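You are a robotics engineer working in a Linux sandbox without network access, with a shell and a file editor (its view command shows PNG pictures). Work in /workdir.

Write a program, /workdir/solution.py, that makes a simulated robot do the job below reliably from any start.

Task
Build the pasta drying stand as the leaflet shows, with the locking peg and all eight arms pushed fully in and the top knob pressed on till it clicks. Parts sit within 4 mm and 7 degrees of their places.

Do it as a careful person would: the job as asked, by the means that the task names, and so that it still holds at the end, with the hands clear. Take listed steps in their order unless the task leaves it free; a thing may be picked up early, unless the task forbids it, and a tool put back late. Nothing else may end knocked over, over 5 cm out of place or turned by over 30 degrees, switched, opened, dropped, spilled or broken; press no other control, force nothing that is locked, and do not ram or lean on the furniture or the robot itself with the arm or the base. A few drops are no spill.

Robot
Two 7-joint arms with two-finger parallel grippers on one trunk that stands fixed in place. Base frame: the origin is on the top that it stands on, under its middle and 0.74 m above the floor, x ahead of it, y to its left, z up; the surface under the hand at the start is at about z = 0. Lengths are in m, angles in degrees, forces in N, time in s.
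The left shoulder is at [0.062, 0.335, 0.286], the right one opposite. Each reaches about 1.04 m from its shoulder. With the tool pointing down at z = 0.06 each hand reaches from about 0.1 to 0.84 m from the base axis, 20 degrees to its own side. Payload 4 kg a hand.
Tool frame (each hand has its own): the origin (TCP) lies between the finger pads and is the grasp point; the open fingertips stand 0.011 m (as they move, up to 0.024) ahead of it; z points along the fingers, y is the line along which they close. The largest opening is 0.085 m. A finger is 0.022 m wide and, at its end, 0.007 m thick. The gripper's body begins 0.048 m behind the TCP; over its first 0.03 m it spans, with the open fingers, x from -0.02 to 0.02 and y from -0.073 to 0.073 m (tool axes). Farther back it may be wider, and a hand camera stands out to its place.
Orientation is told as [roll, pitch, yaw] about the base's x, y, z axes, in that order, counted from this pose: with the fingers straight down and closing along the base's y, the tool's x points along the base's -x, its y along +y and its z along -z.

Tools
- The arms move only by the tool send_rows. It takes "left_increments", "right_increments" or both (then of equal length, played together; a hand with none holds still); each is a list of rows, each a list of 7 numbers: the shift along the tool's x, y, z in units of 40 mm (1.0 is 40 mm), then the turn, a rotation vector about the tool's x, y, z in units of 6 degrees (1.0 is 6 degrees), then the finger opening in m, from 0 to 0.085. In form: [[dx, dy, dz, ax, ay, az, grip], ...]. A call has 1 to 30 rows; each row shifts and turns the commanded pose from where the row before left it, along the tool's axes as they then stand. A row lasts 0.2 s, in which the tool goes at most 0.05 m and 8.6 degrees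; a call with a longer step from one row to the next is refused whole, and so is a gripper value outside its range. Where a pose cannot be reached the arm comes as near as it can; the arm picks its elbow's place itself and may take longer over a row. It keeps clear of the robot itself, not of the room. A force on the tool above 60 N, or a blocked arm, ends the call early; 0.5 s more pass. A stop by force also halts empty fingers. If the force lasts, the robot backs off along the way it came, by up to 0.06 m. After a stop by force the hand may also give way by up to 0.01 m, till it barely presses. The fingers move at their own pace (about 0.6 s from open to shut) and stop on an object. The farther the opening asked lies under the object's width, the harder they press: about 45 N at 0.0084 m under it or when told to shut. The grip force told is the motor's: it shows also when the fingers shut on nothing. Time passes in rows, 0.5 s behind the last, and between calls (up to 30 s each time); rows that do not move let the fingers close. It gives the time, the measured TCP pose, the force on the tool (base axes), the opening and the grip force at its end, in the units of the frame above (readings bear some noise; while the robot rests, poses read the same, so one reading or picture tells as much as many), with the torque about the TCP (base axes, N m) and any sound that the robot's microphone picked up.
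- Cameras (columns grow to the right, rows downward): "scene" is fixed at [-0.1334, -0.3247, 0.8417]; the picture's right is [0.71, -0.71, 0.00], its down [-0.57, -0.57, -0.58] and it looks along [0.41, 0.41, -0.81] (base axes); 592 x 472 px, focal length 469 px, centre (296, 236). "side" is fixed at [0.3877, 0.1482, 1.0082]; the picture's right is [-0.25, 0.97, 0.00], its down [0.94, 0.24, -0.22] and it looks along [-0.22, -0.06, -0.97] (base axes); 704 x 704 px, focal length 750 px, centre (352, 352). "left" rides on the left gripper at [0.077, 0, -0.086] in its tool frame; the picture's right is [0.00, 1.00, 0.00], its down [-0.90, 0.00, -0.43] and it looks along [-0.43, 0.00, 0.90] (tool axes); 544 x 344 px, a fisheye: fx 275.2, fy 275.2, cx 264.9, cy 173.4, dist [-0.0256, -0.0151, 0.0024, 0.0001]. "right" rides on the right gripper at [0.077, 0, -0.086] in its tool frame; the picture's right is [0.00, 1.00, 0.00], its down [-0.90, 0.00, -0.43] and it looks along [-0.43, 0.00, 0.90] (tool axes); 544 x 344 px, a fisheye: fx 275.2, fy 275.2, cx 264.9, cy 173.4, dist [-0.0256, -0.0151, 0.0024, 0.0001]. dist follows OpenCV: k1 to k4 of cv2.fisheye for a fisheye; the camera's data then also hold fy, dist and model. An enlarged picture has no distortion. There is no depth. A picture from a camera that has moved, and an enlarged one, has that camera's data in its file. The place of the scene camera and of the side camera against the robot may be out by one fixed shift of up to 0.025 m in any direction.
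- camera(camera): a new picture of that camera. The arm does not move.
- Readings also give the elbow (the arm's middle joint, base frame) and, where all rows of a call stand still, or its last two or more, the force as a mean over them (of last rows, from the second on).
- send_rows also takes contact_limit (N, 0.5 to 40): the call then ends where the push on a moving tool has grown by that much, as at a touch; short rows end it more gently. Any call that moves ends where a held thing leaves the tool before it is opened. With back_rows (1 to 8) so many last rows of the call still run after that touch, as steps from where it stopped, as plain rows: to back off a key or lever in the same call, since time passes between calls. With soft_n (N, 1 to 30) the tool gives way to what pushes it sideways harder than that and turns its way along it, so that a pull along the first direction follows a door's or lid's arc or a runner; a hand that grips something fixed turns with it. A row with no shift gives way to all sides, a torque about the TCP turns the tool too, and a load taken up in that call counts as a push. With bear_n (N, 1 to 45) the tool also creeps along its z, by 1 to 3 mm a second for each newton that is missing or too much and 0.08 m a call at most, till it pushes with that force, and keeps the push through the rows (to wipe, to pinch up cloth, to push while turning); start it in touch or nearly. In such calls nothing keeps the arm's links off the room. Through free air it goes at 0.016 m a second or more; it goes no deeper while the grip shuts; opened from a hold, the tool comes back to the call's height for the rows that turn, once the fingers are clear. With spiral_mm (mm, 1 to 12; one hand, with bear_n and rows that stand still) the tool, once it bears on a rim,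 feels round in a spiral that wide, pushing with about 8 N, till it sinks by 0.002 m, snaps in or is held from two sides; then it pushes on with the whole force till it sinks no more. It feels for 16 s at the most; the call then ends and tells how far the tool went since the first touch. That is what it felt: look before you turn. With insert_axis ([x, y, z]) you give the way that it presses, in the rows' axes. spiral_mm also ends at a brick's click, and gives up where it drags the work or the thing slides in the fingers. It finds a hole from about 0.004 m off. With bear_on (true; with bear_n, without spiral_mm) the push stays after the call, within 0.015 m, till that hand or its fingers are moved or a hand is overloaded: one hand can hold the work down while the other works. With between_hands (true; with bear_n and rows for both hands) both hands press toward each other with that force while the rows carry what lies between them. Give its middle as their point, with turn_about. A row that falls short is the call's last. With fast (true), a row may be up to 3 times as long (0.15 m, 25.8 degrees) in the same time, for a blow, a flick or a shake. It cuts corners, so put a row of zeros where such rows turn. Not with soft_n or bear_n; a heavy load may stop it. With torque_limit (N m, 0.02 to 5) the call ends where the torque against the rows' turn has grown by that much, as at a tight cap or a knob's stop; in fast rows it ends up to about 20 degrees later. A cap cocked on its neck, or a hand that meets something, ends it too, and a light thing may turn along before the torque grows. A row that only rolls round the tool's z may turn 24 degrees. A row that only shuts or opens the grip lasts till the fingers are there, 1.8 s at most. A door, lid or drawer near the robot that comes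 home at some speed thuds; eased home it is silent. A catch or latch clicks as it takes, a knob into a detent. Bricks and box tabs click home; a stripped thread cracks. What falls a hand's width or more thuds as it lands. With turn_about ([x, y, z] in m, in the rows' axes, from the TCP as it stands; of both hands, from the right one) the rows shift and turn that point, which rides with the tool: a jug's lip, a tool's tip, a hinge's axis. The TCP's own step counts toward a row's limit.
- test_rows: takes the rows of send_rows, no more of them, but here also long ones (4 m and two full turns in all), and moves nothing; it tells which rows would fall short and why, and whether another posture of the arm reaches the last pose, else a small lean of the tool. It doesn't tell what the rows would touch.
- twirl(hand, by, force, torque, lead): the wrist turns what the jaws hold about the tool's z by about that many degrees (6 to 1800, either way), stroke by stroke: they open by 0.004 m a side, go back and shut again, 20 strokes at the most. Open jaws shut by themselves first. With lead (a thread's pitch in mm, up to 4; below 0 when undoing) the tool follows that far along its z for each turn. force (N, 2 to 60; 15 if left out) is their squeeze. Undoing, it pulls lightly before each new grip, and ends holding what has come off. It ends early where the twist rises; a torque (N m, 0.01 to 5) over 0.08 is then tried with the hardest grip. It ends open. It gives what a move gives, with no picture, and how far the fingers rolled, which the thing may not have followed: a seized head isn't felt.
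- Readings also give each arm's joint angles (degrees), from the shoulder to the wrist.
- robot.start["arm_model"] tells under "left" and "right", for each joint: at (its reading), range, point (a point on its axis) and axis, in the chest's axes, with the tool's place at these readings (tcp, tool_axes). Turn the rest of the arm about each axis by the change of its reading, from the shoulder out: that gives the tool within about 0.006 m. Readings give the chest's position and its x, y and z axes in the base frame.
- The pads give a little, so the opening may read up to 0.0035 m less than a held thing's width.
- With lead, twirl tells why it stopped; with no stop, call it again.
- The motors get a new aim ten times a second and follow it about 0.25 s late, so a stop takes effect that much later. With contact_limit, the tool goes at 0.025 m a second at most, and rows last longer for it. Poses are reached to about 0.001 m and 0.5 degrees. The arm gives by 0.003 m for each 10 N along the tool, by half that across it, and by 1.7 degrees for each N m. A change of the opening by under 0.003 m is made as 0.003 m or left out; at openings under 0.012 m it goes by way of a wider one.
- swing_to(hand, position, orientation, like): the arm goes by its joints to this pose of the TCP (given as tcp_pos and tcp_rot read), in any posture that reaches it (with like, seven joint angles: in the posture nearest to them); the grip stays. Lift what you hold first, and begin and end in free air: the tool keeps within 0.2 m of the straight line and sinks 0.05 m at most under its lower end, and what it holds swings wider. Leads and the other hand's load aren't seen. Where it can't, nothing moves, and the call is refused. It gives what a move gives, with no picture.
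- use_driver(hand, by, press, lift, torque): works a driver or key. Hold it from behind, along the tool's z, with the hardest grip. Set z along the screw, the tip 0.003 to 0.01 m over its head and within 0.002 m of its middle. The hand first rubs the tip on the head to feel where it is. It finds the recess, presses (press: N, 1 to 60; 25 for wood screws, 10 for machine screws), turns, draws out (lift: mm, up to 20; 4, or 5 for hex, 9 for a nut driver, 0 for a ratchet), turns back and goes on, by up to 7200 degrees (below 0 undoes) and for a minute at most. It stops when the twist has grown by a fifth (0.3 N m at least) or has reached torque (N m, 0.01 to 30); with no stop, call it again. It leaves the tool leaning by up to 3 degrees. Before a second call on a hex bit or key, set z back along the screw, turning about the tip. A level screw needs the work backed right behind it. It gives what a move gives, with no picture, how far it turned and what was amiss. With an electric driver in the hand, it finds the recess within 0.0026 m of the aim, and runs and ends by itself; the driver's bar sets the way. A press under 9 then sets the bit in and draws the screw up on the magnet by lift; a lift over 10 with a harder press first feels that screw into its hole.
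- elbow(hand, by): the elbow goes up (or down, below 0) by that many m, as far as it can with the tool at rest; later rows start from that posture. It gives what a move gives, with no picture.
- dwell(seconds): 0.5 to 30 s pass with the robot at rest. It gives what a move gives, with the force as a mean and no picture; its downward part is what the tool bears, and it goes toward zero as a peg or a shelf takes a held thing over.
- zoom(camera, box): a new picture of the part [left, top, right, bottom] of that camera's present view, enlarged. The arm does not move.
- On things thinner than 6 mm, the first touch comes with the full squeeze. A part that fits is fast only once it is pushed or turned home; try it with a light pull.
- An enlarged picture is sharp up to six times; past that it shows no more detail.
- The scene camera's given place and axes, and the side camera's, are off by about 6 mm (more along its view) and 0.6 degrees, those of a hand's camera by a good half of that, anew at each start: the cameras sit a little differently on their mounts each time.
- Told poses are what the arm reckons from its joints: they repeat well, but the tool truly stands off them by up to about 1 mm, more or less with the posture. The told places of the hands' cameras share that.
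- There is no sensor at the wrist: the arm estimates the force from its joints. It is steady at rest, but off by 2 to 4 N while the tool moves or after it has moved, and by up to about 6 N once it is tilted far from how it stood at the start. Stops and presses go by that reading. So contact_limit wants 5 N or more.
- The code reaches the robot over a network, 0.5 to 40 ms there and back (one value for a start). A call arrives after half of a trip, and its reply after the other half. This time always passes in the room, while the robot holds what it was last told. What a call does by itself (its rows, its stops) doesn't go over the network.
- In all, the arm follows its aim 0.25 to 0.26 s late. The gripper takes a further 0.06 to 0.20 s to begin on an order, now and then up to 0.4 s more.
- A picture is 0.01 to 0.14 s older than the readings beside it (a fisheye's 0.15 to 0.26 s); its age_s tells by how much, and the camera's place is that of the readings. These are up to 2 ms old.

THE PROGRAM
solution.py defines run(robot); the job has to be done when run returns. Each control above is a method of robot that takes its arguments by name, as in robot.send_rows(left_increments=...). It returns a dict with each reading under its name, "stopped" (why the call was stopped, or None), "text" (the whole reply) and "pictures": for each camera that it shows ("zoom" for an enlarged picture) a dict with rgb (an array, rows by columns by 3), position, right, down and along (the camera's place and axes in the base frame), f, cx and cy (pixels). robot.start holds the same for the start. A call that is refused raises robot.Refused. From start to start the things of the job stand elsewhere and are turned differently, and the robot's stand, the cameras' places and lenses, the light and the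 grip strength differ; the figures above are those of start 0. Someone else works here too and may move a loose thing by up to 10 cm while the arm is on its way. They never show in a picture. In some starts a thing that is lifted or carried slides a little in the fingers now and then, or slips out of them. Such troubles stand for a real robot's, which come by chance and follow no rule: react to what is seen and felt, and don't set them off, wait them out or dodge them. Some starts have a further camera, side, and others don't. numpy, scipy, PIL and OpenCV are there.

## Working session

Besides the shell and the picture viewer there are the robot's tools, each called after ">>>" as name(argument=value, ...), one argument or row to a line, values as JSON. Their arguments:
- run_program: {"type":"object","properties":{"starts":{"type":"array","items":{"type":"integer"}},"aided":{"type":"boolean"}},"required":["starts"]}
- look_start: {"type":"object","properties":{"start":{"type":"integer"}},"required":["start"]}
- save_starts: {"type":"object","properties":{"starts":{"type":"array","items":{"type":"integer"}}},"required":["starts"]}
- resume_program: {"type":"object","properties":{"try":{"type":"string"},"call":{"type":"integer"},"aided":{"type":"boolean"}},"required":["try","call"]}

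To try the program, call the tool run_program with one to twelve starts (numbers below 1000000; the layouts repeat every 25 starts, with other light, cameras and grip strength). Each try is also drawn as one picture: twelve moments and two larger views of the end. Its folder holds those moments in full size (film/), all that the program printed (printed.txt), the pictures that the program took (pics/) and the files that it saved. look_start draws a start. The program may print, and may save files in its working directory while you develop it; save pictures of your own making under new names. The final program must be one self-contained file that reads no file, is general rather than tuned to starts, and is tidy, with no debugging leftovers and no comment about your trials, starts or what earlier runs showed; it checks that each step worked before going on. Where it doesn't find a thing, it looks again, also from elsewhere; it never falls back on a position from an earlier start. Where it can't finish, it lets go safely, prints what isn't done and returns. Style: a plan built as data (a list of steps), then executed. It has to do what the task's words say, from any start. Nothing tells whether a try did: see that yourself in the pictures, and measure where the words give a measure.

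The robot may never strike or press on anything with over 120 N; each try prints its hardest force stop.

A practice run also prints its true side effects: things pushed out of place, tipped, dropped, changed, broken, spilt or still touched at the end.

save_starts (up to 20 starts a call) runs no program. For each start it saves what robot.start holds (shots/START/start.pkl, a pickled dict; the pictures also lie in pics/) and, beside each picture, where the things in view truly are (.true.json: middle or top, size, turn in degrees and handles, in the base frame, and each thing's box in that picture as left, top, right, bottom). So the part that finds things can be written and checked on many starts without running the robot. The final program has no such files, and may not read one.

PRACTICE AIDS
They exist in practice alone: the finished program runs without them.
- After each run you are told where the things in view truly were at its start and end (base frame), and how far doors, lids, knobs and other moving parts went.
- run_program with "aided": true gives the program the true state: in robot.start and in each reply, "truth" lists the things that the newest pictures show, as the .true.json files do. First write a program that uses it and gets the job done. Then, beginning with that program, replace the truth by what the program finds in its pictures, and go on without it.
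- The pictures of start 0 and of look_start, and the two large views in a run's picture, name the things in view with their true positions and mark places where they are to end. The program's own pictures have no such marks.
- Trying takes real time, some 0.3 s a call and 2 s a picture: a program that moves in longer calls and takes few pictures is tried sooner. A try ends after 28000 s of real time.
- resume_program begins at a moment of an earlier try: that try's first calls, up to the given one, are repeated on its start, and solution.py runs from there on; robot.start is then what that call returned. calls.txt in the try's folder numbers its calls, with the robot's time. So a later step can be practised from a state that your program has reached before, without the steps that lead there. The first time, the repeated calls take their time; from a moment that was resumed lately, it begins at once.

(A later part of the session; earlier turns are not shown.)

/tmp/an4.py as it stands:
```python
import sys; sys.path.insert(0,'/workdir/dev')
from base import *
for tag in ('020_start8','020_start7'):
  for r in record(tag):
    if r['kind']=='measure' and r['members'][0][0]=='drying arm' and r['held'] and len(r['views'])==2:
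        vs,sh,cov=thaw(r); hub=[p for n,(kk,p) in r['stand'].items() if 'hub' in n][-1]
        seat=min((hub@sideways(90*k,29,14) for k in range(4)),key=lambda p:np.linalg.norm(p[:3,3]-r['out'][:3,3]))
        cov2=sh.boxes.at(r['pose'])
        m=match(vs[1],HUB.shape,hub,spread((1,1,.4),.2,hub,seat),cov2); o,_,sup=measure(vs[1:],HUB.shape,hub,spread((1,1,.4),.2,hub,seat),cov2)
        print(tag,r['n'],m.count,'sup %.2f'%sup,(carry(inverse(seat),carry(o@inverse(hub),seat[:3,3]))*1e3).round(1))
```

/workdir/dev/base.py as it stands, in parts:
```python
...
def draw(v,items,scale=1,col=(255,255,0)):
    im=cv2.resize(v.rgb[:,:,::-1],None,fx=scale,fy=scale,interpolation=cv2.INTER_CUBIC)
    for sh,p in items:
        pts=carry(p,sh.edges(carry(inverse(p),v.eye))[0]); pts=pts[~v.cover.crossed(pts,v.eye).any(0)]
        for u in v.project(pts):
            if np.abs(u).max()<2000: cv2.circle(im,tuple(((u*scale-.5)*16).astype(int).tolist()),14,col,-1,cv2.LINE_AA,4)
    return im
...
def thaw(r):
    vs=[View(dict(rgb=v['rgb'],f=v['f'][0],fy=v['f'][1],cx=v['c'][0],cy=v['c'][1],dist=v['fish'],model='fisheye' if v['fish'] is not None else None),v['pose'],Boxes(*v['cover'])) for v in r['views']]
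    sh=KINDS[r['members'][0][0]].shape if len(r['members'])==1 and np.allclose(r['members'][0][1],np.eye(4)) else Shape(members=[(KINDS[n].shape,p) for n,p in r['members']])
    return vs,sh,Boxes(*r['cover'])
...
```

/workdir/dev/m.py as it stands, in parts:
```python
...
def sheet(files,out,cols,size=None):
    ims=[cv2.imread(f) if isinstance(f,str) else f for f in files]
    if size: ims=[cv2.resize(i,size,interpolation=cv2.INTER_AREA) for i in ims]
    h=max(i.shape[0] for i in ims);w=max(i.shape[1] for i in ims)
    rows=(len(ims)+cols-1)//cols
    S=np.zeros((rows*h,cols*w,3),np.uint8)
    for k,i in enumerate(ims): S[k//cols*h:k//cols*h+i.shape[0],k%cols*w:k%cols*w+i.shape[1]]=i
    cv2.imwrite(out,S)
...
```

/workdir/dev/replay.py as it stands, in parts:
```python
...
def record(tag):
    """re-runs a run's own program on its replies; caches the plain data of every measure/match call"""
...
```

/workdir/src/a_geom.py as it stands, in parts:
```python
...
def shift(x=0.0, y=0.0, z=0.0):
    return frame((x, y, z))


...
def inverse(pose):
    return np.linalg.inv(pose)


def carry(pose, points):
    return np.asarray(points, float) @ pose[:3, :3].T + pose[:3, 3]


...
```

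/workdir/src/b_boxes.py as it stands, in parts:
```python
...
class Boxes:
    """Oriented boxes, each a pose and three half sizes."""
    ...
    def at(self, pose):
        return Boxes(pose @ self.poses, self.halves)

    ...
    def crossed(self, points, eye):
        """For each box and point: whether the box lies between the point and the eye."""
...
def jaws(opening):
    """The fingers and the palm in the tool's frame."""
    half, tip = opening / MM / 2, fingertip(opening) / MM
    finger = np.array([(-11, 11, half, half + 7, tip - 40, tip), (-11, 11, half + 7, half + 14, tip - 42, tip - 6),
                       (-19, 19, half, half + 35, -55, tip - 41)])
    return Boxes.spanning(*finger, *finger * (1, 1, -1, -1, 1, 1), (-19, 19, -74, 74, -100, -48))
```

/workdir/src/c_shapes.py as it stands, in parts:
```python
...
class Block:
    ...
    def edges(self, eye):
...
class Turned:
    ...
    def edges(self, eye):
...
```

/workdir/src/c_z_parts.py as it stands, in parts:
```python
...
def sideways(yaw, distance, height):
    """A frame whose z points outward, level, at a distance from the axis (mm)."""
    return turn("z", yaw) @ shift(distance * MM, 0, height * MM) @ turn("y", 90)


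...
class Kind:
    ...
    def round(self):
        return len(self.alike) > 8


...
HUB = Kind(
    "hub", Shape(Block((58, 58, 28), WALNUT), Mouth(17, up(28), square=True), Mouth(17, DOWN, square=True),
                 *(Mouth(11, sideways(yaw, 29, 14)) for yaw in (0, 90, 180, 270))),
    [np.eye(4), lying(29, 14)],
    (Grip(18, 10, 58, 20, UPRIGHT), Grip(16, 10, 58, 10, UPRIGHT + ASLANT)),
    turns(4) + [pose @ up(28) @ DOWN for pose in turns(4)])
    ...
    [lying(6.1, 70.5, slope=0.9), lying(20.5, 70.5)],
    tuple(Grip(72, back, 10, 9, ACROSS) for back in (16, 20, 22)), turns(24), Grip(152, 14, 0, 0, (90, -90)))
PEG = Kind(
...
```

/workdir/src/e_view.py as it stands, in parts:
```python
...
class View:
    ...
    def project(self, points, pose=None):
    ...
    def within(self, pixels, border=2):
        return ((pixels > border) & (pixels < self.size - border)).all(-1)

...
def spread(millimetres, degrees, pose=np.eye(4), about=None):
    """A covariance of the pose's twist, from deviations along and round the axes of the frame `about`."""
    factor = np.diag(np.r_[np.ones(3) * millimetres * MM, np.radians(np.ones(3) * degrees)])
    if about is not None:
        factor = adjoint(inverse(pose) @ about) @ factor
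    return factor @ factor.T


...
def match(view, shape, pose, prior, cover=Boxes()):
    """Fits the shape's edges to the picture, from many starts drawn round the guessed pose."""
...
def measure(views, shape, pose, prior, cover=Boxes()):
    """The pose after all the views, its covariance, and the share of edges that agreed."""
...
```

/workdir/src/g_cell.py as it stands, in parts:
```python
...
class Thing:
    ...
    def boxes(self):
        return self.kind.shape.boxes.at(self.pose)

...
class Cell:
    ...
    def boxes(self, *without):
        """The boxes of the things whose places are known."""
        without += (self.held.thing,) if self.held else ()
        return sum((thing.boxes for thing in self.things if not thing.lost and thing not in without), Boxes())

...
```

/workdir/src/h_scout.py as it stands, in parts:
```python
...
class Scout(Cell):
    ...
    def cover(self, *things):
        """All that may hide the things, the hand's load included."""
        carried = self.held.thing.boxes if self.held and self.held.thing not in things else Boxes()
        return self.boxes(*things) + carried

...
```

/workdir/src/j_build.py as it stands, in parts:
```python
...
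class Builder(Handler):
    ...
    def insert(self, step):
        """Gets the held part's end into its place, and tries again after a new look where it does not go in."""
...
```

```bash
cd /workdir && cat dev/base.py dev/replay.py dev/show.py dev/pic.py dev/res.py dev/lg.sh dev/mk.sh dev/tr.py; ls runs | tail -20; timeout 500 python3 /tmp/an4.py
```

```text
import sys,pickle,glob,time,os; sys.path.insert(0,'/workdir/dev')
for _f in sorted(glob.glob('/workdir/src/*.py')): exec(compile(open(_f).read(),_f,'exec'))
from m import sheet
np.set_printoptions(precision=2,suppress=True,linewidth=170)
KN={'marble base':BASE,'tall post':TALL_POST,'short post':SHORT_POST,'square hub':HUB,'top knob':KNOB,'noodle wand':WAND,'drying arm':ARM,'locking peg':PEG}
def true_pose(t):
    k=KN[t['name']]; x,y,z=t['centre']
    if k in(ARM,PEG): return standing(x,y,t['yaw'])@lying(20.5,70.5 if k is ARM else 52)
    return standing(x,y,t['yaw'],.006 if k is WAND else 0)
def survey(s):
    out,tr=pickle.load(open(glob.glob(f'/workdir/runs/015_start{s}/survey.pkl')[0],'rb')); V=[]
    for o in out:
        cov=Boxes(o['cover'],o['halves'])+Boxes(o['cover2'],o['halves2']); own=0 if o['hand']=='left' else len(o['cover'])
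        cov=cov[[i for i in range(len(cov.halves)) if i not in range(own+7,own+12)]]
        v=View(o['pic'],o['tool']@o['mount'],cov); v.tag=o['tag']; v.hand=o['hand']; v.tool=o['tool']; v.mount=o['mount']; V.append(v)
    return V,[(KN[t['name']],true_pose(t)) for t in tr if t['name'] in KN]
STARTS=(2,3,4,7,26,30,31,34)
def draw(v,items,scale=1,col=(255,255,0)):
    im=cv2.resize(v.rgb[:,:,::-1],None,fx=scale,fy=scale,interpolation=cv2.INTER_CUBIC)
    for sh,p in items:
        pts=carry(p,sh.edges(carry(inverse(p),v.eye))[0]); pts=pts[~v.cover.crossed(pts,v.eye).any(0)]
        for u in v.project(pts):
            if np.abs(u).max()<2000: cv2.circle(im,tuple(((u*scale-.5)*16).astype(int).tolist()),14,col,-1,cv2.LINE_AA,4)
    return im
from replay import record
KINDS={k.name:k for k in list(globals().values()) if isinstance(k,Kind)}
def thaw(r):
    vs=[View(dict(rgb=v['rgb'],f=v['f'][0],fy=v['f'][1],cx=v['c'][0],cy=v['c'][1],dist=v['fish'],model='fisheye' if v['fish'] is not None else None),v['pose'],Boxes(*v['cover'])) for v in r['views']]
    sh=KINDS[r['members'][0][0]].shape if len(r['members'])==1 and np.allclose(r['members'][0][1],np.eye(4)) else Shape(members=[(KINDS[n].shape,p) for n,p in r['members']])
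    return vs,sh,Boxes(*r['cover'])
def picture(r,k=0,size=None):
    vs,sh,cov=thaw(r); v=vs[k]; im=np.ascontiguousarray(v.rgb[:,:,::-1])
    for p,col in((r['pose'],(255,0,255)),(r['out'],(255,255,0))):
        pts=carry(p,sh.edges(carry(inverse(p),v.eye))[0]); pts=pts[v.sees(pts,cov)]
        for u in v.project(pts): cv2.circle(im,tuple(((u-.5)*16).astype(int).tolist()),20 if col[1] else 12,col,-1,cv2.LINE_AA,4)
    cv2.putText(im,'%d %s %.2f'%(r['n'],r['members'][-1][0],r['sup']),(4,16),0,.55,(0,255,255),1); return im
import sys,pickle,glob,os,time,types; sys.path.insert(0,'/workdir/dev')
import numpy as np,cv2
from m import sheet
np.set_printoptions(precision=2,suppress=True,linewidth=190)
class End(BaseException): pass
def _fat(d):
    d=dict(d); d['pictures']={k:dict(p,rgb=cv2.imdecode(p['rgb'],1)) for k,p in d['pictures'].items()}; return d
class Fake:
    class Refused(Exception): pass
    def __init__(s,run): s.f=open(run+'/replies.pkl','rb'); s.start=_fat(pickle.load(s.f))
    def __getattr__(s,name):
        def call(**kw):
            try: n,k,r=pickle.load(s.f)
            except EOFError: raise SystemExit
            if n!=name: print('DIVERGED',n,name); raise SystemExit
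            if isinstance(r,str): raise s.Refused(r)
            return _fat(r)
        return call
def record(tag):
    """re-runs a run's own program on its replies; caches the plain data of every measure/match call"""
    run=glob.glob(f'/workdir/runs/{tag}*')[0]; cache='/tmp/rec_%s.pkl'%os.path.basename(run)
    if os.path.exists(cache): return pickle.load(open(cache,'rb'))
    os.makedirs('/tmp/rp',exist_ok=True); os.chdir('/tmp/rp')
    m=types.ModuleType('sol'); sys.modules['sol']=m; g=m.__dict__; exec(compile(open(run+'/solution.py').read(),'sol','exec'),g)
    rec=[]; inner=g['measure']; mt=g['match']; depth=[0]
    kinds=g['_KINDS']
    def members(shape):
        for k in kinds:
            if k.shape is shape: return [(k.name,np.eye(4))]
        return [(k.name,p@np.linalg.inv(s.pose)) for s,p in shape.solids for k in kinds if k.shape.solids[0][0] is s]
    def vw(v): return dict(rgb=v.rgb,pose=v.pose,cover=(v.cover.poses,v.cover.halves),f=v.focal,c=v.centre,fish=v.fisheye)
    def add(views,shape,pose,prior,cover,out,sup,kind):
        c=g['_S']['cell']
        rec.append(dict(n=g['_S']['n'],kind=kind,views=[vw(v) for v in views],members=members(shape),pose=pose,prior=prior,cover=(cover.poses,cover.halves),out=out,sup=sup,truth=g['_S']['truth'],
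          tools=c and [a.pose for a in c.arms],mounts=c and [a.mount for a in c.arms],lens=c and [a.lens.pose for a in c.arms],held=bool(c and c.held),stand=c and {n:(t.kind.name,t.pose) for n,t in c.stand.items()}))
    def measure(views,shape,pose,prior,cover=g['Boxes']()):
        depth[0]=1; out=inner(views,shape,pose,prior,cover); depth[0]=0; add(views,shape,pose,prior,cover,out[0],out[2],'measure'); return out
    def match(view,shape,pose,prior,cover=g['Boxes']()):
        out=mt(view,shape,pose,prior,cover)
        if not depth[0]: add([view],shape,pose,prior,cover,pose@g['from_twist'](out.twist),out.support,'match')
        return out
    g['measure'],g['match']=measure,match
    g['run'](Fake(run)); pickle.dump(rec,open(cache,'wb')); return rec
# usage: show.py RUN n n n-m ...   (magenta: guess, cyan: fit)
from base import *
rec=record(sys.argv[1]); want=set()
for a in sys.argv[2:]:
    x=list(map(int,a.split('-'))); want|=set(range(x[0],x[-1]+1))
ims=[picture(r,k) for r in rec if r['n'] in want for k in range(len(r['views'])) if len(r['views'])<5]
sheet(ims,'/tmp/a.png',3 if len(ims)<7 else 4,size=None if len(ims)<7 else (440,440))
# usage: pic.py RUN FIRSTCALL n n ... -> /tmp/a.png raw pictures of those calls
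import pickle,sys,numpy as np,glob,cv2
f=open(glob.glob(f'/workdir/runs/{sys.argv[1]}*/replies.pkl')[0],'rb'); st=pickle.load(f); n=int(sys.argv[2]); want=[int(a.split(':')[0]) for a in sys.argv[3:]]; cam={int(a.split(':')[0]):a.split(':')[1] for a in sys.argv[3:] if ':' in a}; P=[]
while n<max(want):
    name,kw,r=pickle.load(f); n+=1
    if n in want and not isinstance(r,str):
        for k,p in r['pictures'].items():
            if n in cam and k!=cam[n]: continue
            im=cv2.imdecode(p['rgb'],1)[...,::-1].copy(); s=520/max(im.shape[:2]); im=cv2.resize(im,None,fx=s,fy=s,interpolation=cv2.INTER_AREA); c=np.zeros((520,520,3),np.uint8); c[:im.shape[0],:im.shape[1]]=im
            cv2.putText(c,f'{n} {k}',(5,20),0,.6,(0,255,255),2); P.append(c)
while len(P)%3 and len(P)>3: P.append(0*P[0])
cv2.imwrite('/tmp/a.png',np.vstack([np.hstack(P[i:i+3]) for i in range(0,len(P),3)]))
# usage: res.py RUN STEP [STOP] [extra.py] -> builds solution.py for a resume
import sys,glob,os
f=sorted(glob.glob(f'/workdir/runs/{sys.argv[1]}*/state_*_{sys.argv[2]}.pkl'))[0]
t='\nSTATE=%r\n'%open(f,'rb').read()
if len(sys.argv)>3 and sys.argv[3]!='-': t+="_S['stop']=%r\n"%sys.argv[3].replace('_',' ')
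if len(sys.argv)>4: t+=open(sys.argv[4]).read()
open('/tmp/extra.py','w').write(t); os.system('sh /workdir/dev/mk.sh /tmp/extra.py'); print(f)
# usage: lg.sh RUNDIRGLOB FROM_PATTERN [N]
grep -v "group1 6" /workdir/runs/$1*/log.txt | grep -v swing_to | sed -n "/$2/,\$p" | head -${3:-60} | cut -c1-220 | sed -E 's/ +/ /g; s/ sd \[[^]]*\]//; s/cpu 0\.[0-9]//; s/send_rows //; s/\{.contact_limit.: ([0-9]+).0\}/cl\1/; s/\[ /[/g; s/np\.//g; s/array//g; s/measure //; s/^\[([0-9]+) [0-9]+s\]/\1/' | grep -v -E "^[0-9]+ (take|bring|insert|release) \(|push \(.*True"
cd /workdir; if [ "$1" = final ]; then cat src/*.py > solution.py; else cat src/*.py dev/hooks.py $1 > solution.py; fi; python3 -c "exec(open('/workdir/solution.py').read().replace(\"open('log.txt','w')\",'None'))"; wc -l solution.py
# usage: tr.py RUN FIRSTCALL [from to]: rods relative to their hosts, from truth
import pickle,sys,numpy as np,glob
f=open(glob.glob(f'/workdir/runs/{sys.argv[1]}*/replies.pkl')[0],'rb'); st=pickle.load(f); n=int(sys.argv[2]); last=None; K={}
lo,hi=(int(sys.argv[3]),int(sys.argv[4])) if len(sys.argv)>3 else (0,9999)
while True:
    try: name,kw,r=pickle.load(f)
    except EOFError: break
    n+=1
    if isinstance(r,str) or not r.get('truth') or not lo<=n<=hi: continue
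    T=r['truth']; c=lambda t:np.array(t['centre'])*1e3
    b=[t for t in T if t['name']=='marble base']
    if not b: continue
    B=c(b[0]); out=['B%d,%d'%tuple(B[:2].round())+(' tilt%d'%b[0]['tilt'] if b[0]['tilt'] else '')]; hosts=[(53,B)]
    for t in T:
        d=c(t)-B
        if np.hypot(*d[:2])<12 and t['name']!='marble base':
            out.append('%s %d,%d,%d'%(t['name'].split()[0][:2]+t['name'].split()[1][0],*d[:2].round(),c(t)[2]))
            if 'hub' in t['name']: hosts.append((c(t)[2],c(t)))
    for t in T:
        if t['name'] in('drying arm','locking peg') and np.hypot(*(c(t)-B)[:2])<100:
            z,H=min(hosts,key=lambda h:abs(h[0]-c(t)[2])); out.append('%s%.1f/%.0f'%(t['name'][0],np.hypot(*(c(t)-H)[:2]),c(t)[2]-z))
    s=' | '.join(out)
    if s!=last: print(n,name[:4],s)
    last=s
011_start1
012_start1
013_start1
014_start0
015_start2
015_start26
015_start3
015_start30
015_start31
015_start34
015_start4
015_start7
016_start2
016_start4
017_start7
017_start8
018_start7
019_start7
020_start7
020_start8
020_start8 213 0 sup 0.00 [-0. -0.  0.]
020_start8 224 0 sup 0.00 [-0.  0.  0.]
020_start8 235 0 sup 0.00 [ 0. -0. -0.]
020_start8 246 0 sup 0.00 [ 0. -0. -0.]
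020_start8 287 0 sup 0.00 [ 0. -0. -0.]
020_start8 346 0 sup 0.00 [0. 0. 0.]
020_start8 405 0 sup 0.00 [-0.  0.  0.]
020_start8 416 0 sup 0.00 [0. 0. 0.]
020_start8 427 0 sup 0.00 [ 0. -0. -0.]
020_start7 192 0 sup 0.00 [ 0.  0. -0.]
020_start7 215 0 sup 0.00 [0. 0. 0.]
020_start7 239 0 sup 0.00 [-0.  0.  0.]
020_start7 250 0 sup 0.00 [ 0. -0.  0.]
020_start7 261 0 sup 0.00 [-0.  0.  0.]
020_start7 272 0 sup 0.00 [-0.  0.  0.]
020_start7 283 0 sup 0.00 [ 0.  0. -0.]
020_start7 323 0 sup 0.00 [-0. -0. -0.]
020_start7 348 0 sup 0.00 [-0. -0.  0.]
020_start7 389 0 sup 0.00 [-0.  0.  0.]
020_start7 465 0 sup 0.00 [-0.  0.  0.]
020_start7 489 0 sup 0.00 [ 0. -0.  0.]
```

```bash
cd /workdir && cat > /tmp/an5.py <<'E'
import sys; sys.path.insert(0,'/workdir/dev')
from base import *
ims=[]
for tag in ('020_start7','020_start8'):
  for r in record(tag):
    if r['kind']=='measure' and r['members'][0][0]=='drying arm' and r['held'] and len(r['views'])==2 and r['n'] in (192,239,323,465,213,346):
        vs,sh,cov=thaw(r); hub=[p for n,(kk,p) in r['stand'].items() if 'hub' in n][-1]
        v=vs[1]; im=np.ascontiguousarray(v.rgb[:,:,::-1])
        pts=carry(hub,HUB.shape.edges(carry(inverse(hub),v.eye))[0])
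        cr=v.cover.crossed(pts,v.eye); cr2=sh.boxes.at(r['pose']).crossed(pts,v.eye).any(0)
        for i,u in enumerate(v.project(pts)):
            if np.abs(u).max()<2000: cv2.circle(im,tuple(u.astype(int).tolist()),3,(0,0,255) if cr[:,i].any() else (255,0,0) if cr2[i] else (0,255,0),-1)
        print(r['n'],cr[:,v.within(v.project(pts))].sum(1))
        ims.append(im)
sheet(ims,'/tmp/a.png',3)
E
python3 /tmp/an5.py
```

```text
192 [ 0  0 17  0  0 15 40  0  0  0  0  0  0  0  0  0  0  0  0  0  0  0  0  0  0]
239 [ 0  0 12  0  0 12 29  0  0  0  0  0  0  0  0  0  0  0  0  0  0  0  0  0  0]
323 [ 0  0 17  0  0 18 37  0  0  0  0  0  0  0  0  0  0  0  0  0  0  0  0  0  0]
465 [ 0  0 19  0  0 17 38  0  0  0  0  0  0  0  0  0  0  0  0  0  0  0  0  0  0]
213 [ 0  0 18  0  0 20 64  0  0  0  0  0  0  0  0  0  0  0  0  0  0  0  0  0  0]
346 [ 0  0  9  0  0 10 40  0  0  0  0  0  0  0  0  0  0  0  0  0  0  0  0  0  0]
```

View /tmp/a.png

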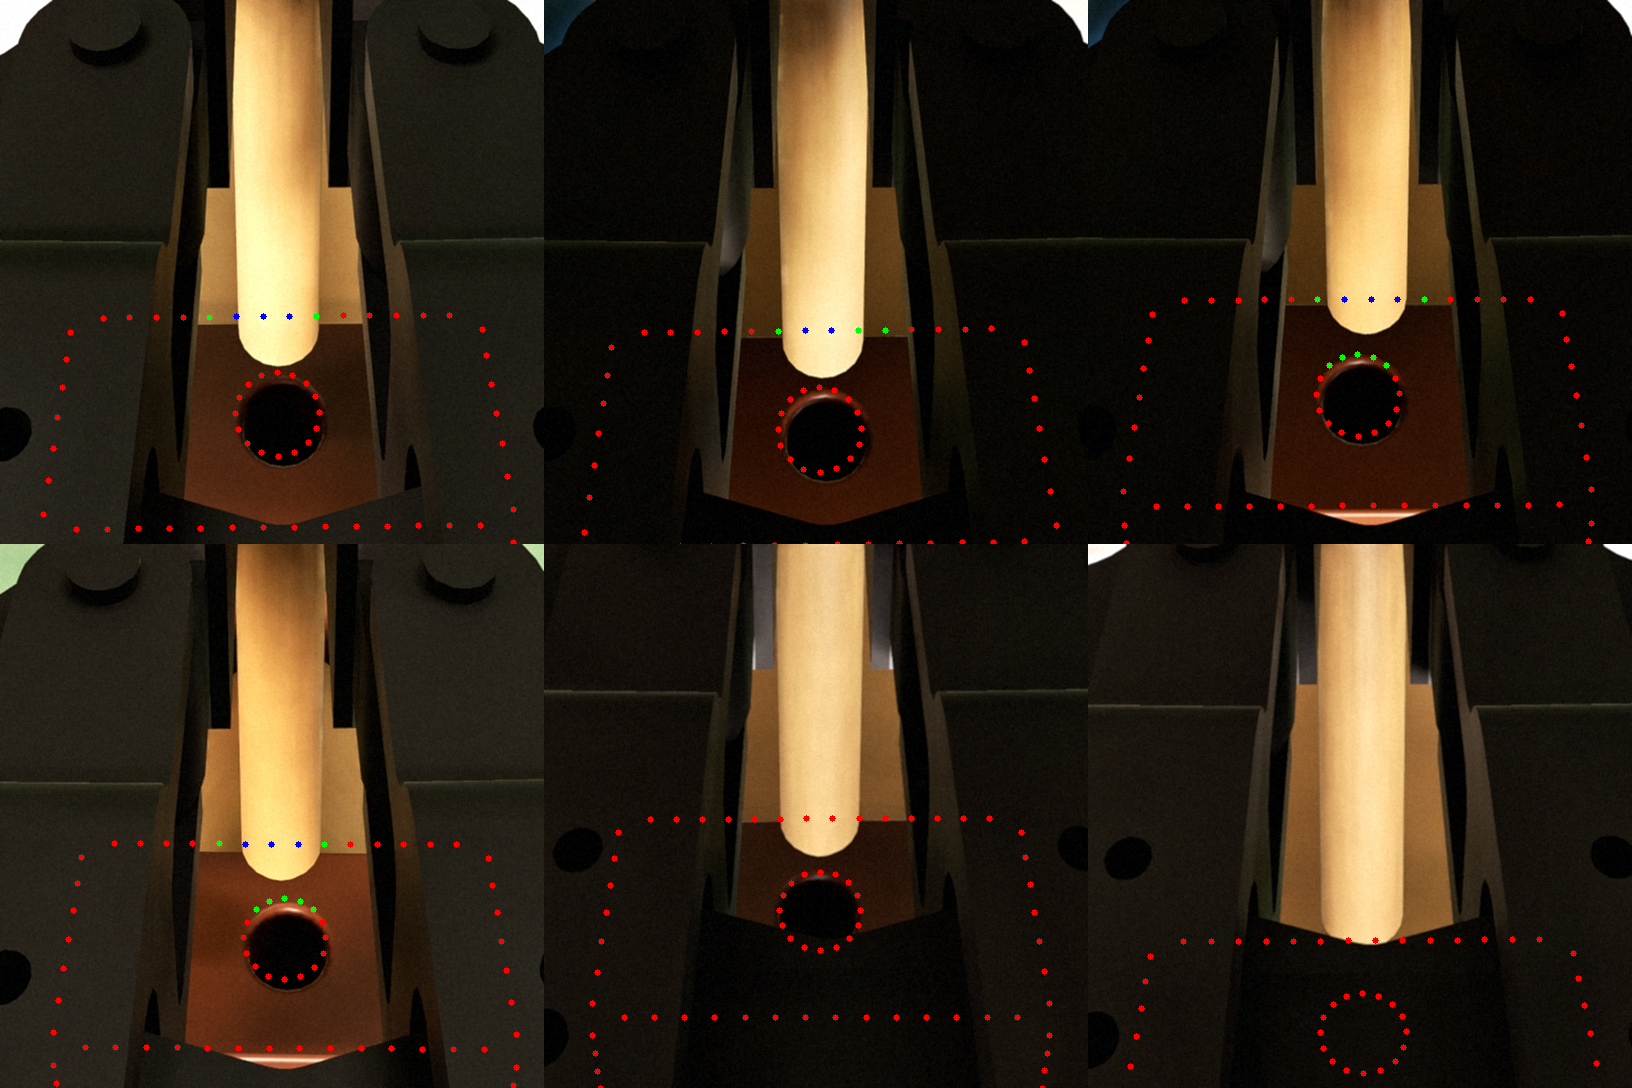

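```bash
cd /workdir && sed -i 's/(-19, 19, -74, 74, -100, -48))/(-19, 19, -74, 74, -100, -50))/' src/b_boxes.py && sed -i 's/tuple(Grip(72, back, 10, 9, ACROSS) for back in (16, 20, 22))/tuple(Grip(67, back, 10, 9, ACROSS) for back in (18, 20, 22))/' src/c_z_parts.py && cat > /tmp/an4.py <<'E'
import sys; sys.path.insert(0,'/workdir/dev')
from base import *
ims=[]
for tag in ('020_start8','020_start7'):
  for r in record(tag):
    if r['kind']=='measure' and r['members'][0][0]=='drying arm' and r['held'] and len(r['views'])==2:
        vs,sh,cov=thaw(r); hub=[p for n,(kk,p) in r['stand'].items() if 'hub' in n][-1]
        v=vs[1]; P=v.cover.poses.copy(); P[6]=P[6]@shift(z=-0.002); v.cover=Boxes(P,v.cover.halves)
        seat=min((hub@sideways(90*k,29,14) for k in range(4)),key=lambda p:np.linalg.norm(p[:3,3]-r['out'][:3,3]))
        cov2=sh.boxes.at(r['pose'])
        m=match(v,HUB.shape,hub,spread((1,1,.4),.2,hub,seat),cov2); o,_,sup=measure(vs[1:],HUB.shape,hub,spread((1,1,.4),.2,hub,seat),cov2)
        print(tag,r['n'],m.count,'sup %.2f'%sup,(carry(inverse(seat),carry(o@inverse(hub),seat[:3,3]))*1e3).round(1))
        if r['n'] in (192,239,323,465,213,405): ims.append(draw(v,[(HUB.shape,o)]))
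sheet(ims,'/tmp/a.png',3)
E
python3 /tmp/an4.py; grep "plan (" runs/020_start[78]/log.txt | cut -c1-170 | head -40
```

```text
020_start8 213 0 sup 0.00 [-0. -0.  0.]
020_start8 224 0 sup 0.00 [-0.  0.  0.]
020_start8 235 0 sup 0.00 [ 0. -0. -0.]
020_start8 246 0 sup 0.00 [ 0. -0. -0.]
020_start8 287 0 sup 0.00 [ 0. -0. -0.]
020_start8 346 0 sup 0.00 [0. 0. 0.]
020_start8 405 0 sup 0.00 [-0.  0.  0.]
020_start8 416 0 sup 0.00 [0. 0. 0.]
020_start8 427 0 sup 0.00 [ 0. -0. -0.]
020_start7 192 9 sup 0.41 [-0.8 -1.  -0.1]
020_start7 215 9 sup 0.51 [-0.2 -0.1 -0. ]
020_start7 239 8 sup 0.41 [-0.7 -0.  -0.1]
020_start7 250 0 sup 0.00 [ 0. -0.  0.]
020_start7 261 0 sup 0.00 [-0.  0.  0.]
020_start7 272 0 sup 0.00 [-0.  0.  0.]
020_start7 283 0 sup 0.00 [ 0.  0. -0.]
020_start7 323 14 sup 0.46 [-0.  -0.5  0. ]
020_start7 348 0 sup 0.00 [-0. -0.  0.]
020_start7 389 0 sup 0.00 [-0.  0.  0.]
020_start7 465 11 sup 0.36 [-0.4 -0.4 -0. ]
020_start7 489 13 sup 0.51 [-0.7 -0.5 -0.1]
runs/020_start7/log.txt:[80 215s] plan ('top knob', 'right', array([302., 324.,  14.]), 'grip', 1, 'tilt 0', 'cost 1.8', None) cpu 3.6
runs/020_start7/log.txt:[80 215s] plan ('upper hub', 'right', array([234., 329.,  14.]), 'grip', 0, 'tilt 0', 'cost 0.5', None) cpu 1.5
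runs/020_start7/log.txt:[80 215s] plan ('short post', 'left', array([333., 409.,  43.]), 'grip', 0, 'tilt 15', 'cost 0.9', None) cpu 0.7
runs/020_start7/log.txt:[80 215s] plan ('lower hub', 'right', array([162., 207.,  14.]), 'grip', 0, 'tilt 0', 'cost 0.4', None) cpu 0.5
runs/020_start7/log.txt:[80 215s] plan ('wand', 'left', array([468., 279.,  62.]), 'grip', 0, 'tilt 0', 'cost 0.5', None) cpu 1.3
runs/020_start7/log.txt:[104 259s] plan ('tall post', 'left', array([391., 290.,  86.]), 'grip', 0, 'tilt 0', 'cost 0.2', None) cpu 0.4
runs/020_start7/log.txt:[126 291s] plan ('locking peg', 'right', array([ 288., -392.,   20.]), 'grip', 1, 'tilt 15', 'cost 3.7', None) cpu 1.5
runs/020_start7/log.txt:[153 346s] plan ('lower hub', 'right', array([162., 207.,  14.]), 'grip', 0, 'tilt 0', 'cost 0.3', None) cpu 0.6
runs/020_start7/log.txt:[177 392s] plan ('lower arm 1', 'left', array([ 280., -136.,   20.]), 'grip', 0, 'tilt 0', 'cost 0.8', None) cpu 2.0
runs/020_start7/log.txt:[203 437s] plan ('lower arm 2', 'left', array([ 281., -168.,   20.]), 'grip', 0, 'tilt 0', 'cost 0.7', None) cpu 1.9
runs/020_start7/log.txt:[226 469s] plan ('lower arm 3', 'left', array([ 282., -200.,   20.]), 'grip', 0, 'tilt 0', 'cost 0.9', None) cpu 1.7
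runs/020_start7/log.txt:[308 588s] plan ('lower arm 3', 'left', array([ 283., -232.,   20.]), 'grip', 1, 'tilt 0', 'cost 1.1', None) cpu 2.8
runs/020_start7/log.txt:[334 633s] plan ('lower arm 4', 'left', array([ 284., -264.,   20.]), 'grip', 0, 'tilt 10', 'cost 1.4', None) cpu 2.2
runs/020_start7/log.txt:[375 718s] plan ('lower arm 4', 'left', array([ 285., -296.,   20.]), 'grip', 1, 'tilt 18', 'cost 1.6', None) cpu 2.9
runs/020_start7/log.txt:[400 765s] plan ('short post', 'left', array([333., 409.,  43.]), 'grip', 0, 'tilt 15', 'cost 1.6', None) cpu 0.6
runs/020_start7/log.txt:[424 807s] plan ('upper hub', 'right', array([234., 329.,  14.]), 'grip', 0, 'tilt 0', 'cost 0.5', None) cpu 1.1
runs/020_start7/log.txt:[448 852s] plan ('upper arm 1', 'left', array([ 286., -328.,   20.]), 'grip', 1, 'tilt 15', 'cost 1.2', None) cpu 1.3
runs/020_start7/log.txt:[476 904s] plan ('upper arm 2', 'left', array([ 287., -360.,   20.]), 'grip', 1, 'tilt 15', 'cost 1.0', None) cpu 1.0
runs/020_start8/log.txt:[77 203s] plan ('top knob', 'left', array([294., 232.,  14.]), 'grip', 1, 'tilt 30', 'cost 3.5', None) cpu 3.7
runs/020_start8/log.txt:[77 203s] plan ('upper hub', 'right', array([223., 371.,  14.]), 'grip', 0, 'tilt 15', 'cost 1.2', None) cpu 1.4
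runs/020_start8/log.txt:[77 203s] plan ('short post', 'left', array([343., 342.,  43.]), 'grip', 0, 'tilt 15', 'cost 0.9', None) cpu 0.7
runs/020_start8/log.txt:[77 203s] plan ('lower hub', 'right', array([198., 244.,  14.]), 'grip', 0, 'tilt 0', 'cost 0.4', None) cpu 0.8
runs/020_start8/log.txt:[77 203s] plan ('wand', 'left', array([487., 292.,  62.]), 'grip', 0, 'tilt 15', 'cost 0.8', None) cpu 1.4
runs/020_start8/log.txt:[100 253s] plan ('tall post', 'left', array([391., 250.,  86.]), 'grip', 0, 'tilt 0', 'cost 0.2', None) cpu 0.5
runs/020_start8/log.txt:[123 291s] plan ('locking peg', 'right', array([ 247., -387.,   20.]), 'grip', 2, 'tilt 25', 'cost 7.9', array([ 0.4 , -0.09,  0.  ])) cpu 13.4
runs/020_start8/log.txt:[141 346s] plan ('locking peg', 'left', array([350., -90.,   6.]), 'grip', 2, 'tilt 2', 'cost 1.7', None) cpu 1.1
runs/020_start8/log.txt:[171 406s] plan ('lower hub', 'right', array([198., 244.,  14.]), 'grip', 0, 'tilt 0', 'cost 0.4', None) cpu 0.7
runs/020_start8/log.txt:[196 455s] plan ('lower arm 1', 'left', array([ 187., -139.,   20.]), 'grip', 0, 'tilt 0', 'cost 0.8', None) cpu 1.8
runs/020_start8/log.txt:[272 584s] plan ('lower arm 1', 'left', array([ 194., -170.,   20.]), 'grip', 1, 'tilt 0', 'cost 1.0', None) cpu 2.5
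runs/020_start8/log.txt:[313 669s] plan ('lower arm 1', 'right', array([378., -32.,  21.]), 'grip', 1, 'tilt 0', 'cost 0.5', None) cpu 1.3
runs/020_start8/log.txt:[331 712s] plan ('lower arm 1', 'left', array([ 202., -201.,   20.]), 'grip', 0, 'tilt 10', 'cost 1.2', None) cpu 4.3
runs/020_start8/log.txt:[372 803s] plan ('lower arm 1', 'right', array([377., -31.,  20.]), 'grip', 2, 'tilt 0', 'cost 0.7', None) cpu 1.3
runs/020_start8/log.txt:[390 845s] plan ('lower arm 1', 'left', array([ 224., -294.,   20.]), 'grip', 2, 'tilt 0', 'cost 1.3', None) cpu 4.6
```

View /tmp/a.png

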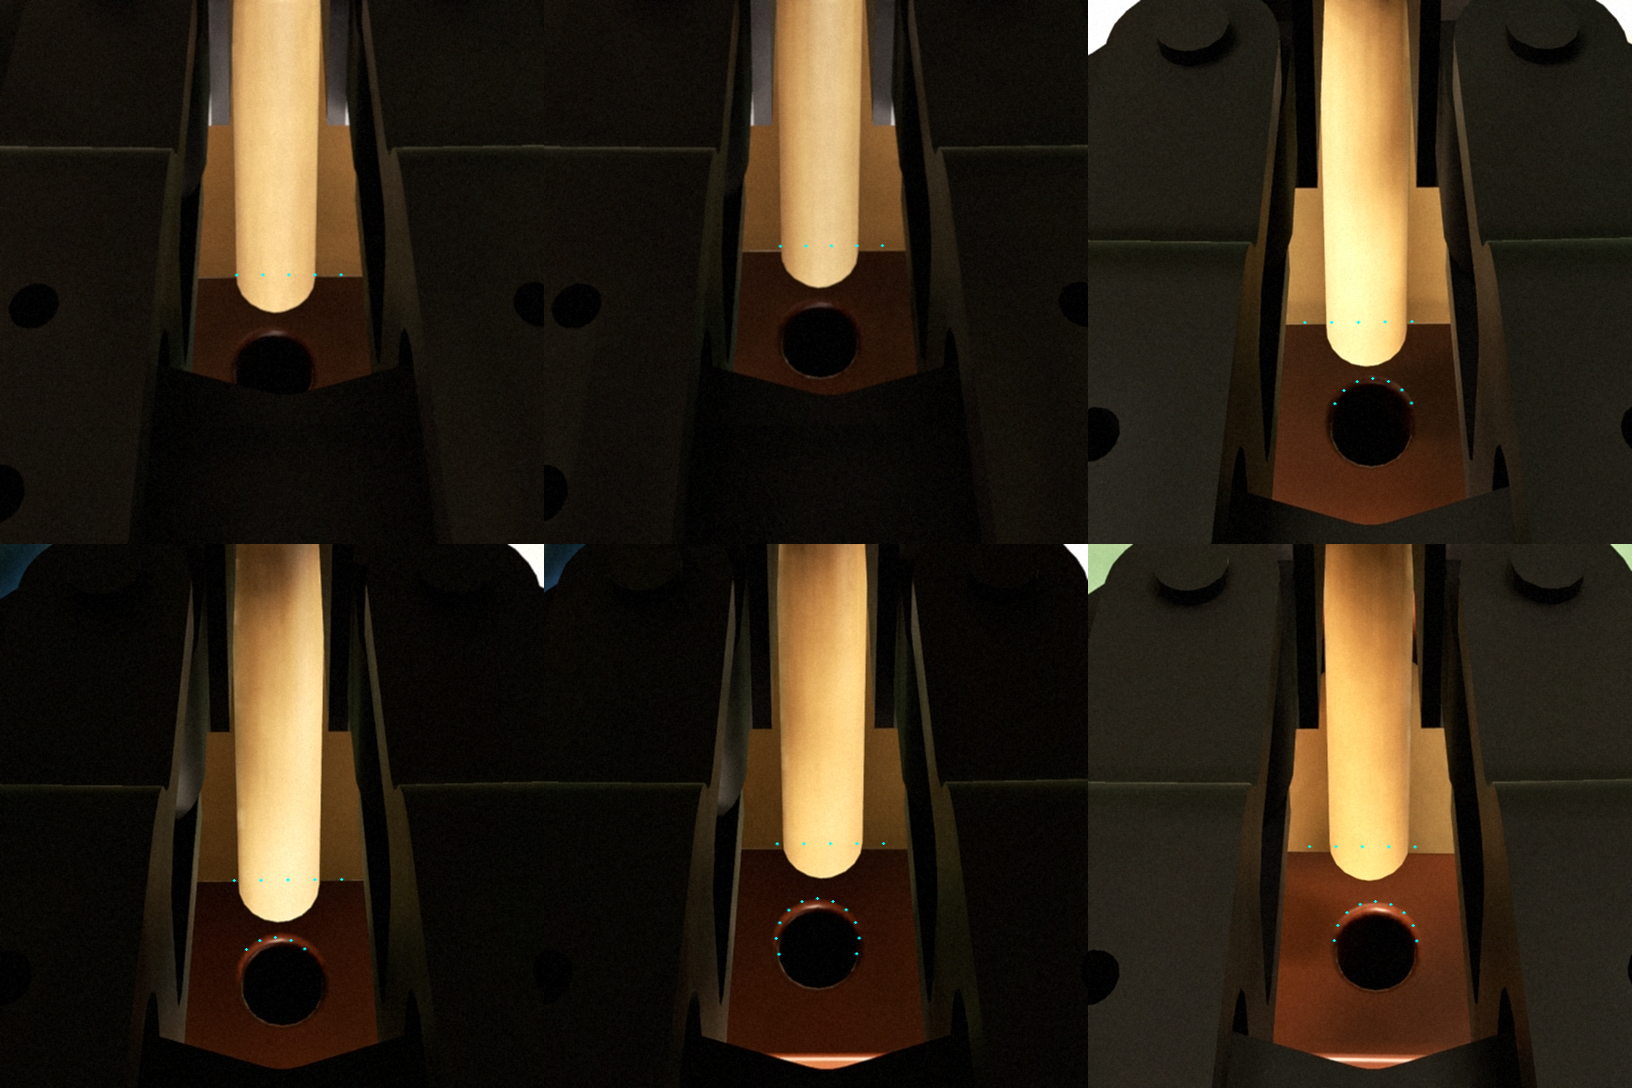

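```bash
cd /workdir && sed -i 's/(-19, 19, -74, 74, -100, -50))/(-19, 19, -74, 74, -100, -55))/' src/b_boxes.py && sed -i 's/shift(z=-0.002)/shift(z=-0.007)/' /tmp/an4.py && python3 /tmp/an4.py; cat dev/t_plan2.py
```

```text
020_start8 213 14 sup 0.44 [-0.3 -0.1 -0. ]
020_start8 224 11 sup 0.40 [-0.7  0.2 -0.1]
020_start8 235 11 sup 0.43 [-0.3  0.5 -0. ]
020_start8 246 11 sup 0.34 [-0.7  0.1 -0.1]
020_start8 287 18 sup 0.56 [-0.3  0.2 -0. ]
020_start8 346 0 sup 0.00 [0. 0. 0.]
020_start8 405 18 sup 0.48 [-0.6  0.2 -0.1]
020_start8 416 15 sup 0.47 [-0.4  0.  -0. ]
020_start8 427 13 sup 0.52 [-0.7  0.  -0.1]
020_start7 192 18 sup 0.54 [-1.  -0.6 -0.1]
020_start7 215 18 sup 0.55 [-0.2 -0.3 -0. ]
020_start7 239 18 sup 0.53 [-0.9 -0.9 -0.1]
020_start7 250 18 sup 0.51 [-0.9 -0.6 -0.1]
020_start7 261 18 sup 0.55 [-0.6 -1.  -0.1]
020_start7 272 19 sup 0.48 [-0.4  0.1 -0. ]
020_start7 283 18 sup 0.55 [-0.6 -0.5 -0.1]
020_start7 323 23 sup 0.50 [-0.6 -0.1 -0.1]
020_start7 348 10 sup 0.50 [-0.5 -0.2 -0. ]
020_start7 389 14 sup 0.33 [-0.  -0.4  0. ]
020_start7 465 23 sup 0.53 [-1.  -0.3 -0.1]
020_start7 489 23 sup 0.65 [-0.7 -0.5 -0.1]
from t_plan import cell
from base import *
import t_plan
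def desc(c,stop,b,st):
    g=c.grasp; pl=b.working_at(Place(st.kind,shift(z=LET_GO)@stop,b.boxes(g.thing)) if stop is not None else b.place_of(st,g.thing),g)
    return '%s%d:%.0f/%.0f(%.1f)'%(g.arm.name[0],st.kind.grips.index(g.grip),tilt(c.tool),tilt(pl.tool),c.cost)+('' if stop is None else '@%s>'%stop[:2,3])
for s in map(int,sys.argv[1:]):
    b=cell(s); out=[]; t0=time.time()
    base=b.stand['base'].pose
    b.things.append(Thing(LEAFLET,standing(base[0,3]+.2,base[1,3]-.16-.03*(s==10))))
    for st in STEPS.values():
        txt=''
        if st.name=='wand':
            for n in('top knob','upper hub','short post','lower hub'):
                try:
                    c,stop=b.plan(STEPS[n]); c.grasp.thing.meant=STEPS[n]
                    if stop is not None: txt+='['+n+desc(c,stop,b,STEPS[n])+']'; c.grasp.thing.pose=stop
                except Trouble: txt+='['+n+' NONE]'
        try:
            for k in range(3):
                c,stop=b.plan(st); th=c.grasp.thing; txt+=desc(c,stop,b,st)
                if stop is None: break
                th.pose=stop
        except Trouble: txt+=st.name+':NONE'; th=[t for t in b.things if t.kind is st.kind and not t.step][0]
        out.append(txt); th.step=st; th.pose=b.seat(st); b.stand[st.name]=th
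    print(s,' '.join(out),'%.1fs'%(time.time()-t0),flush=True)
```

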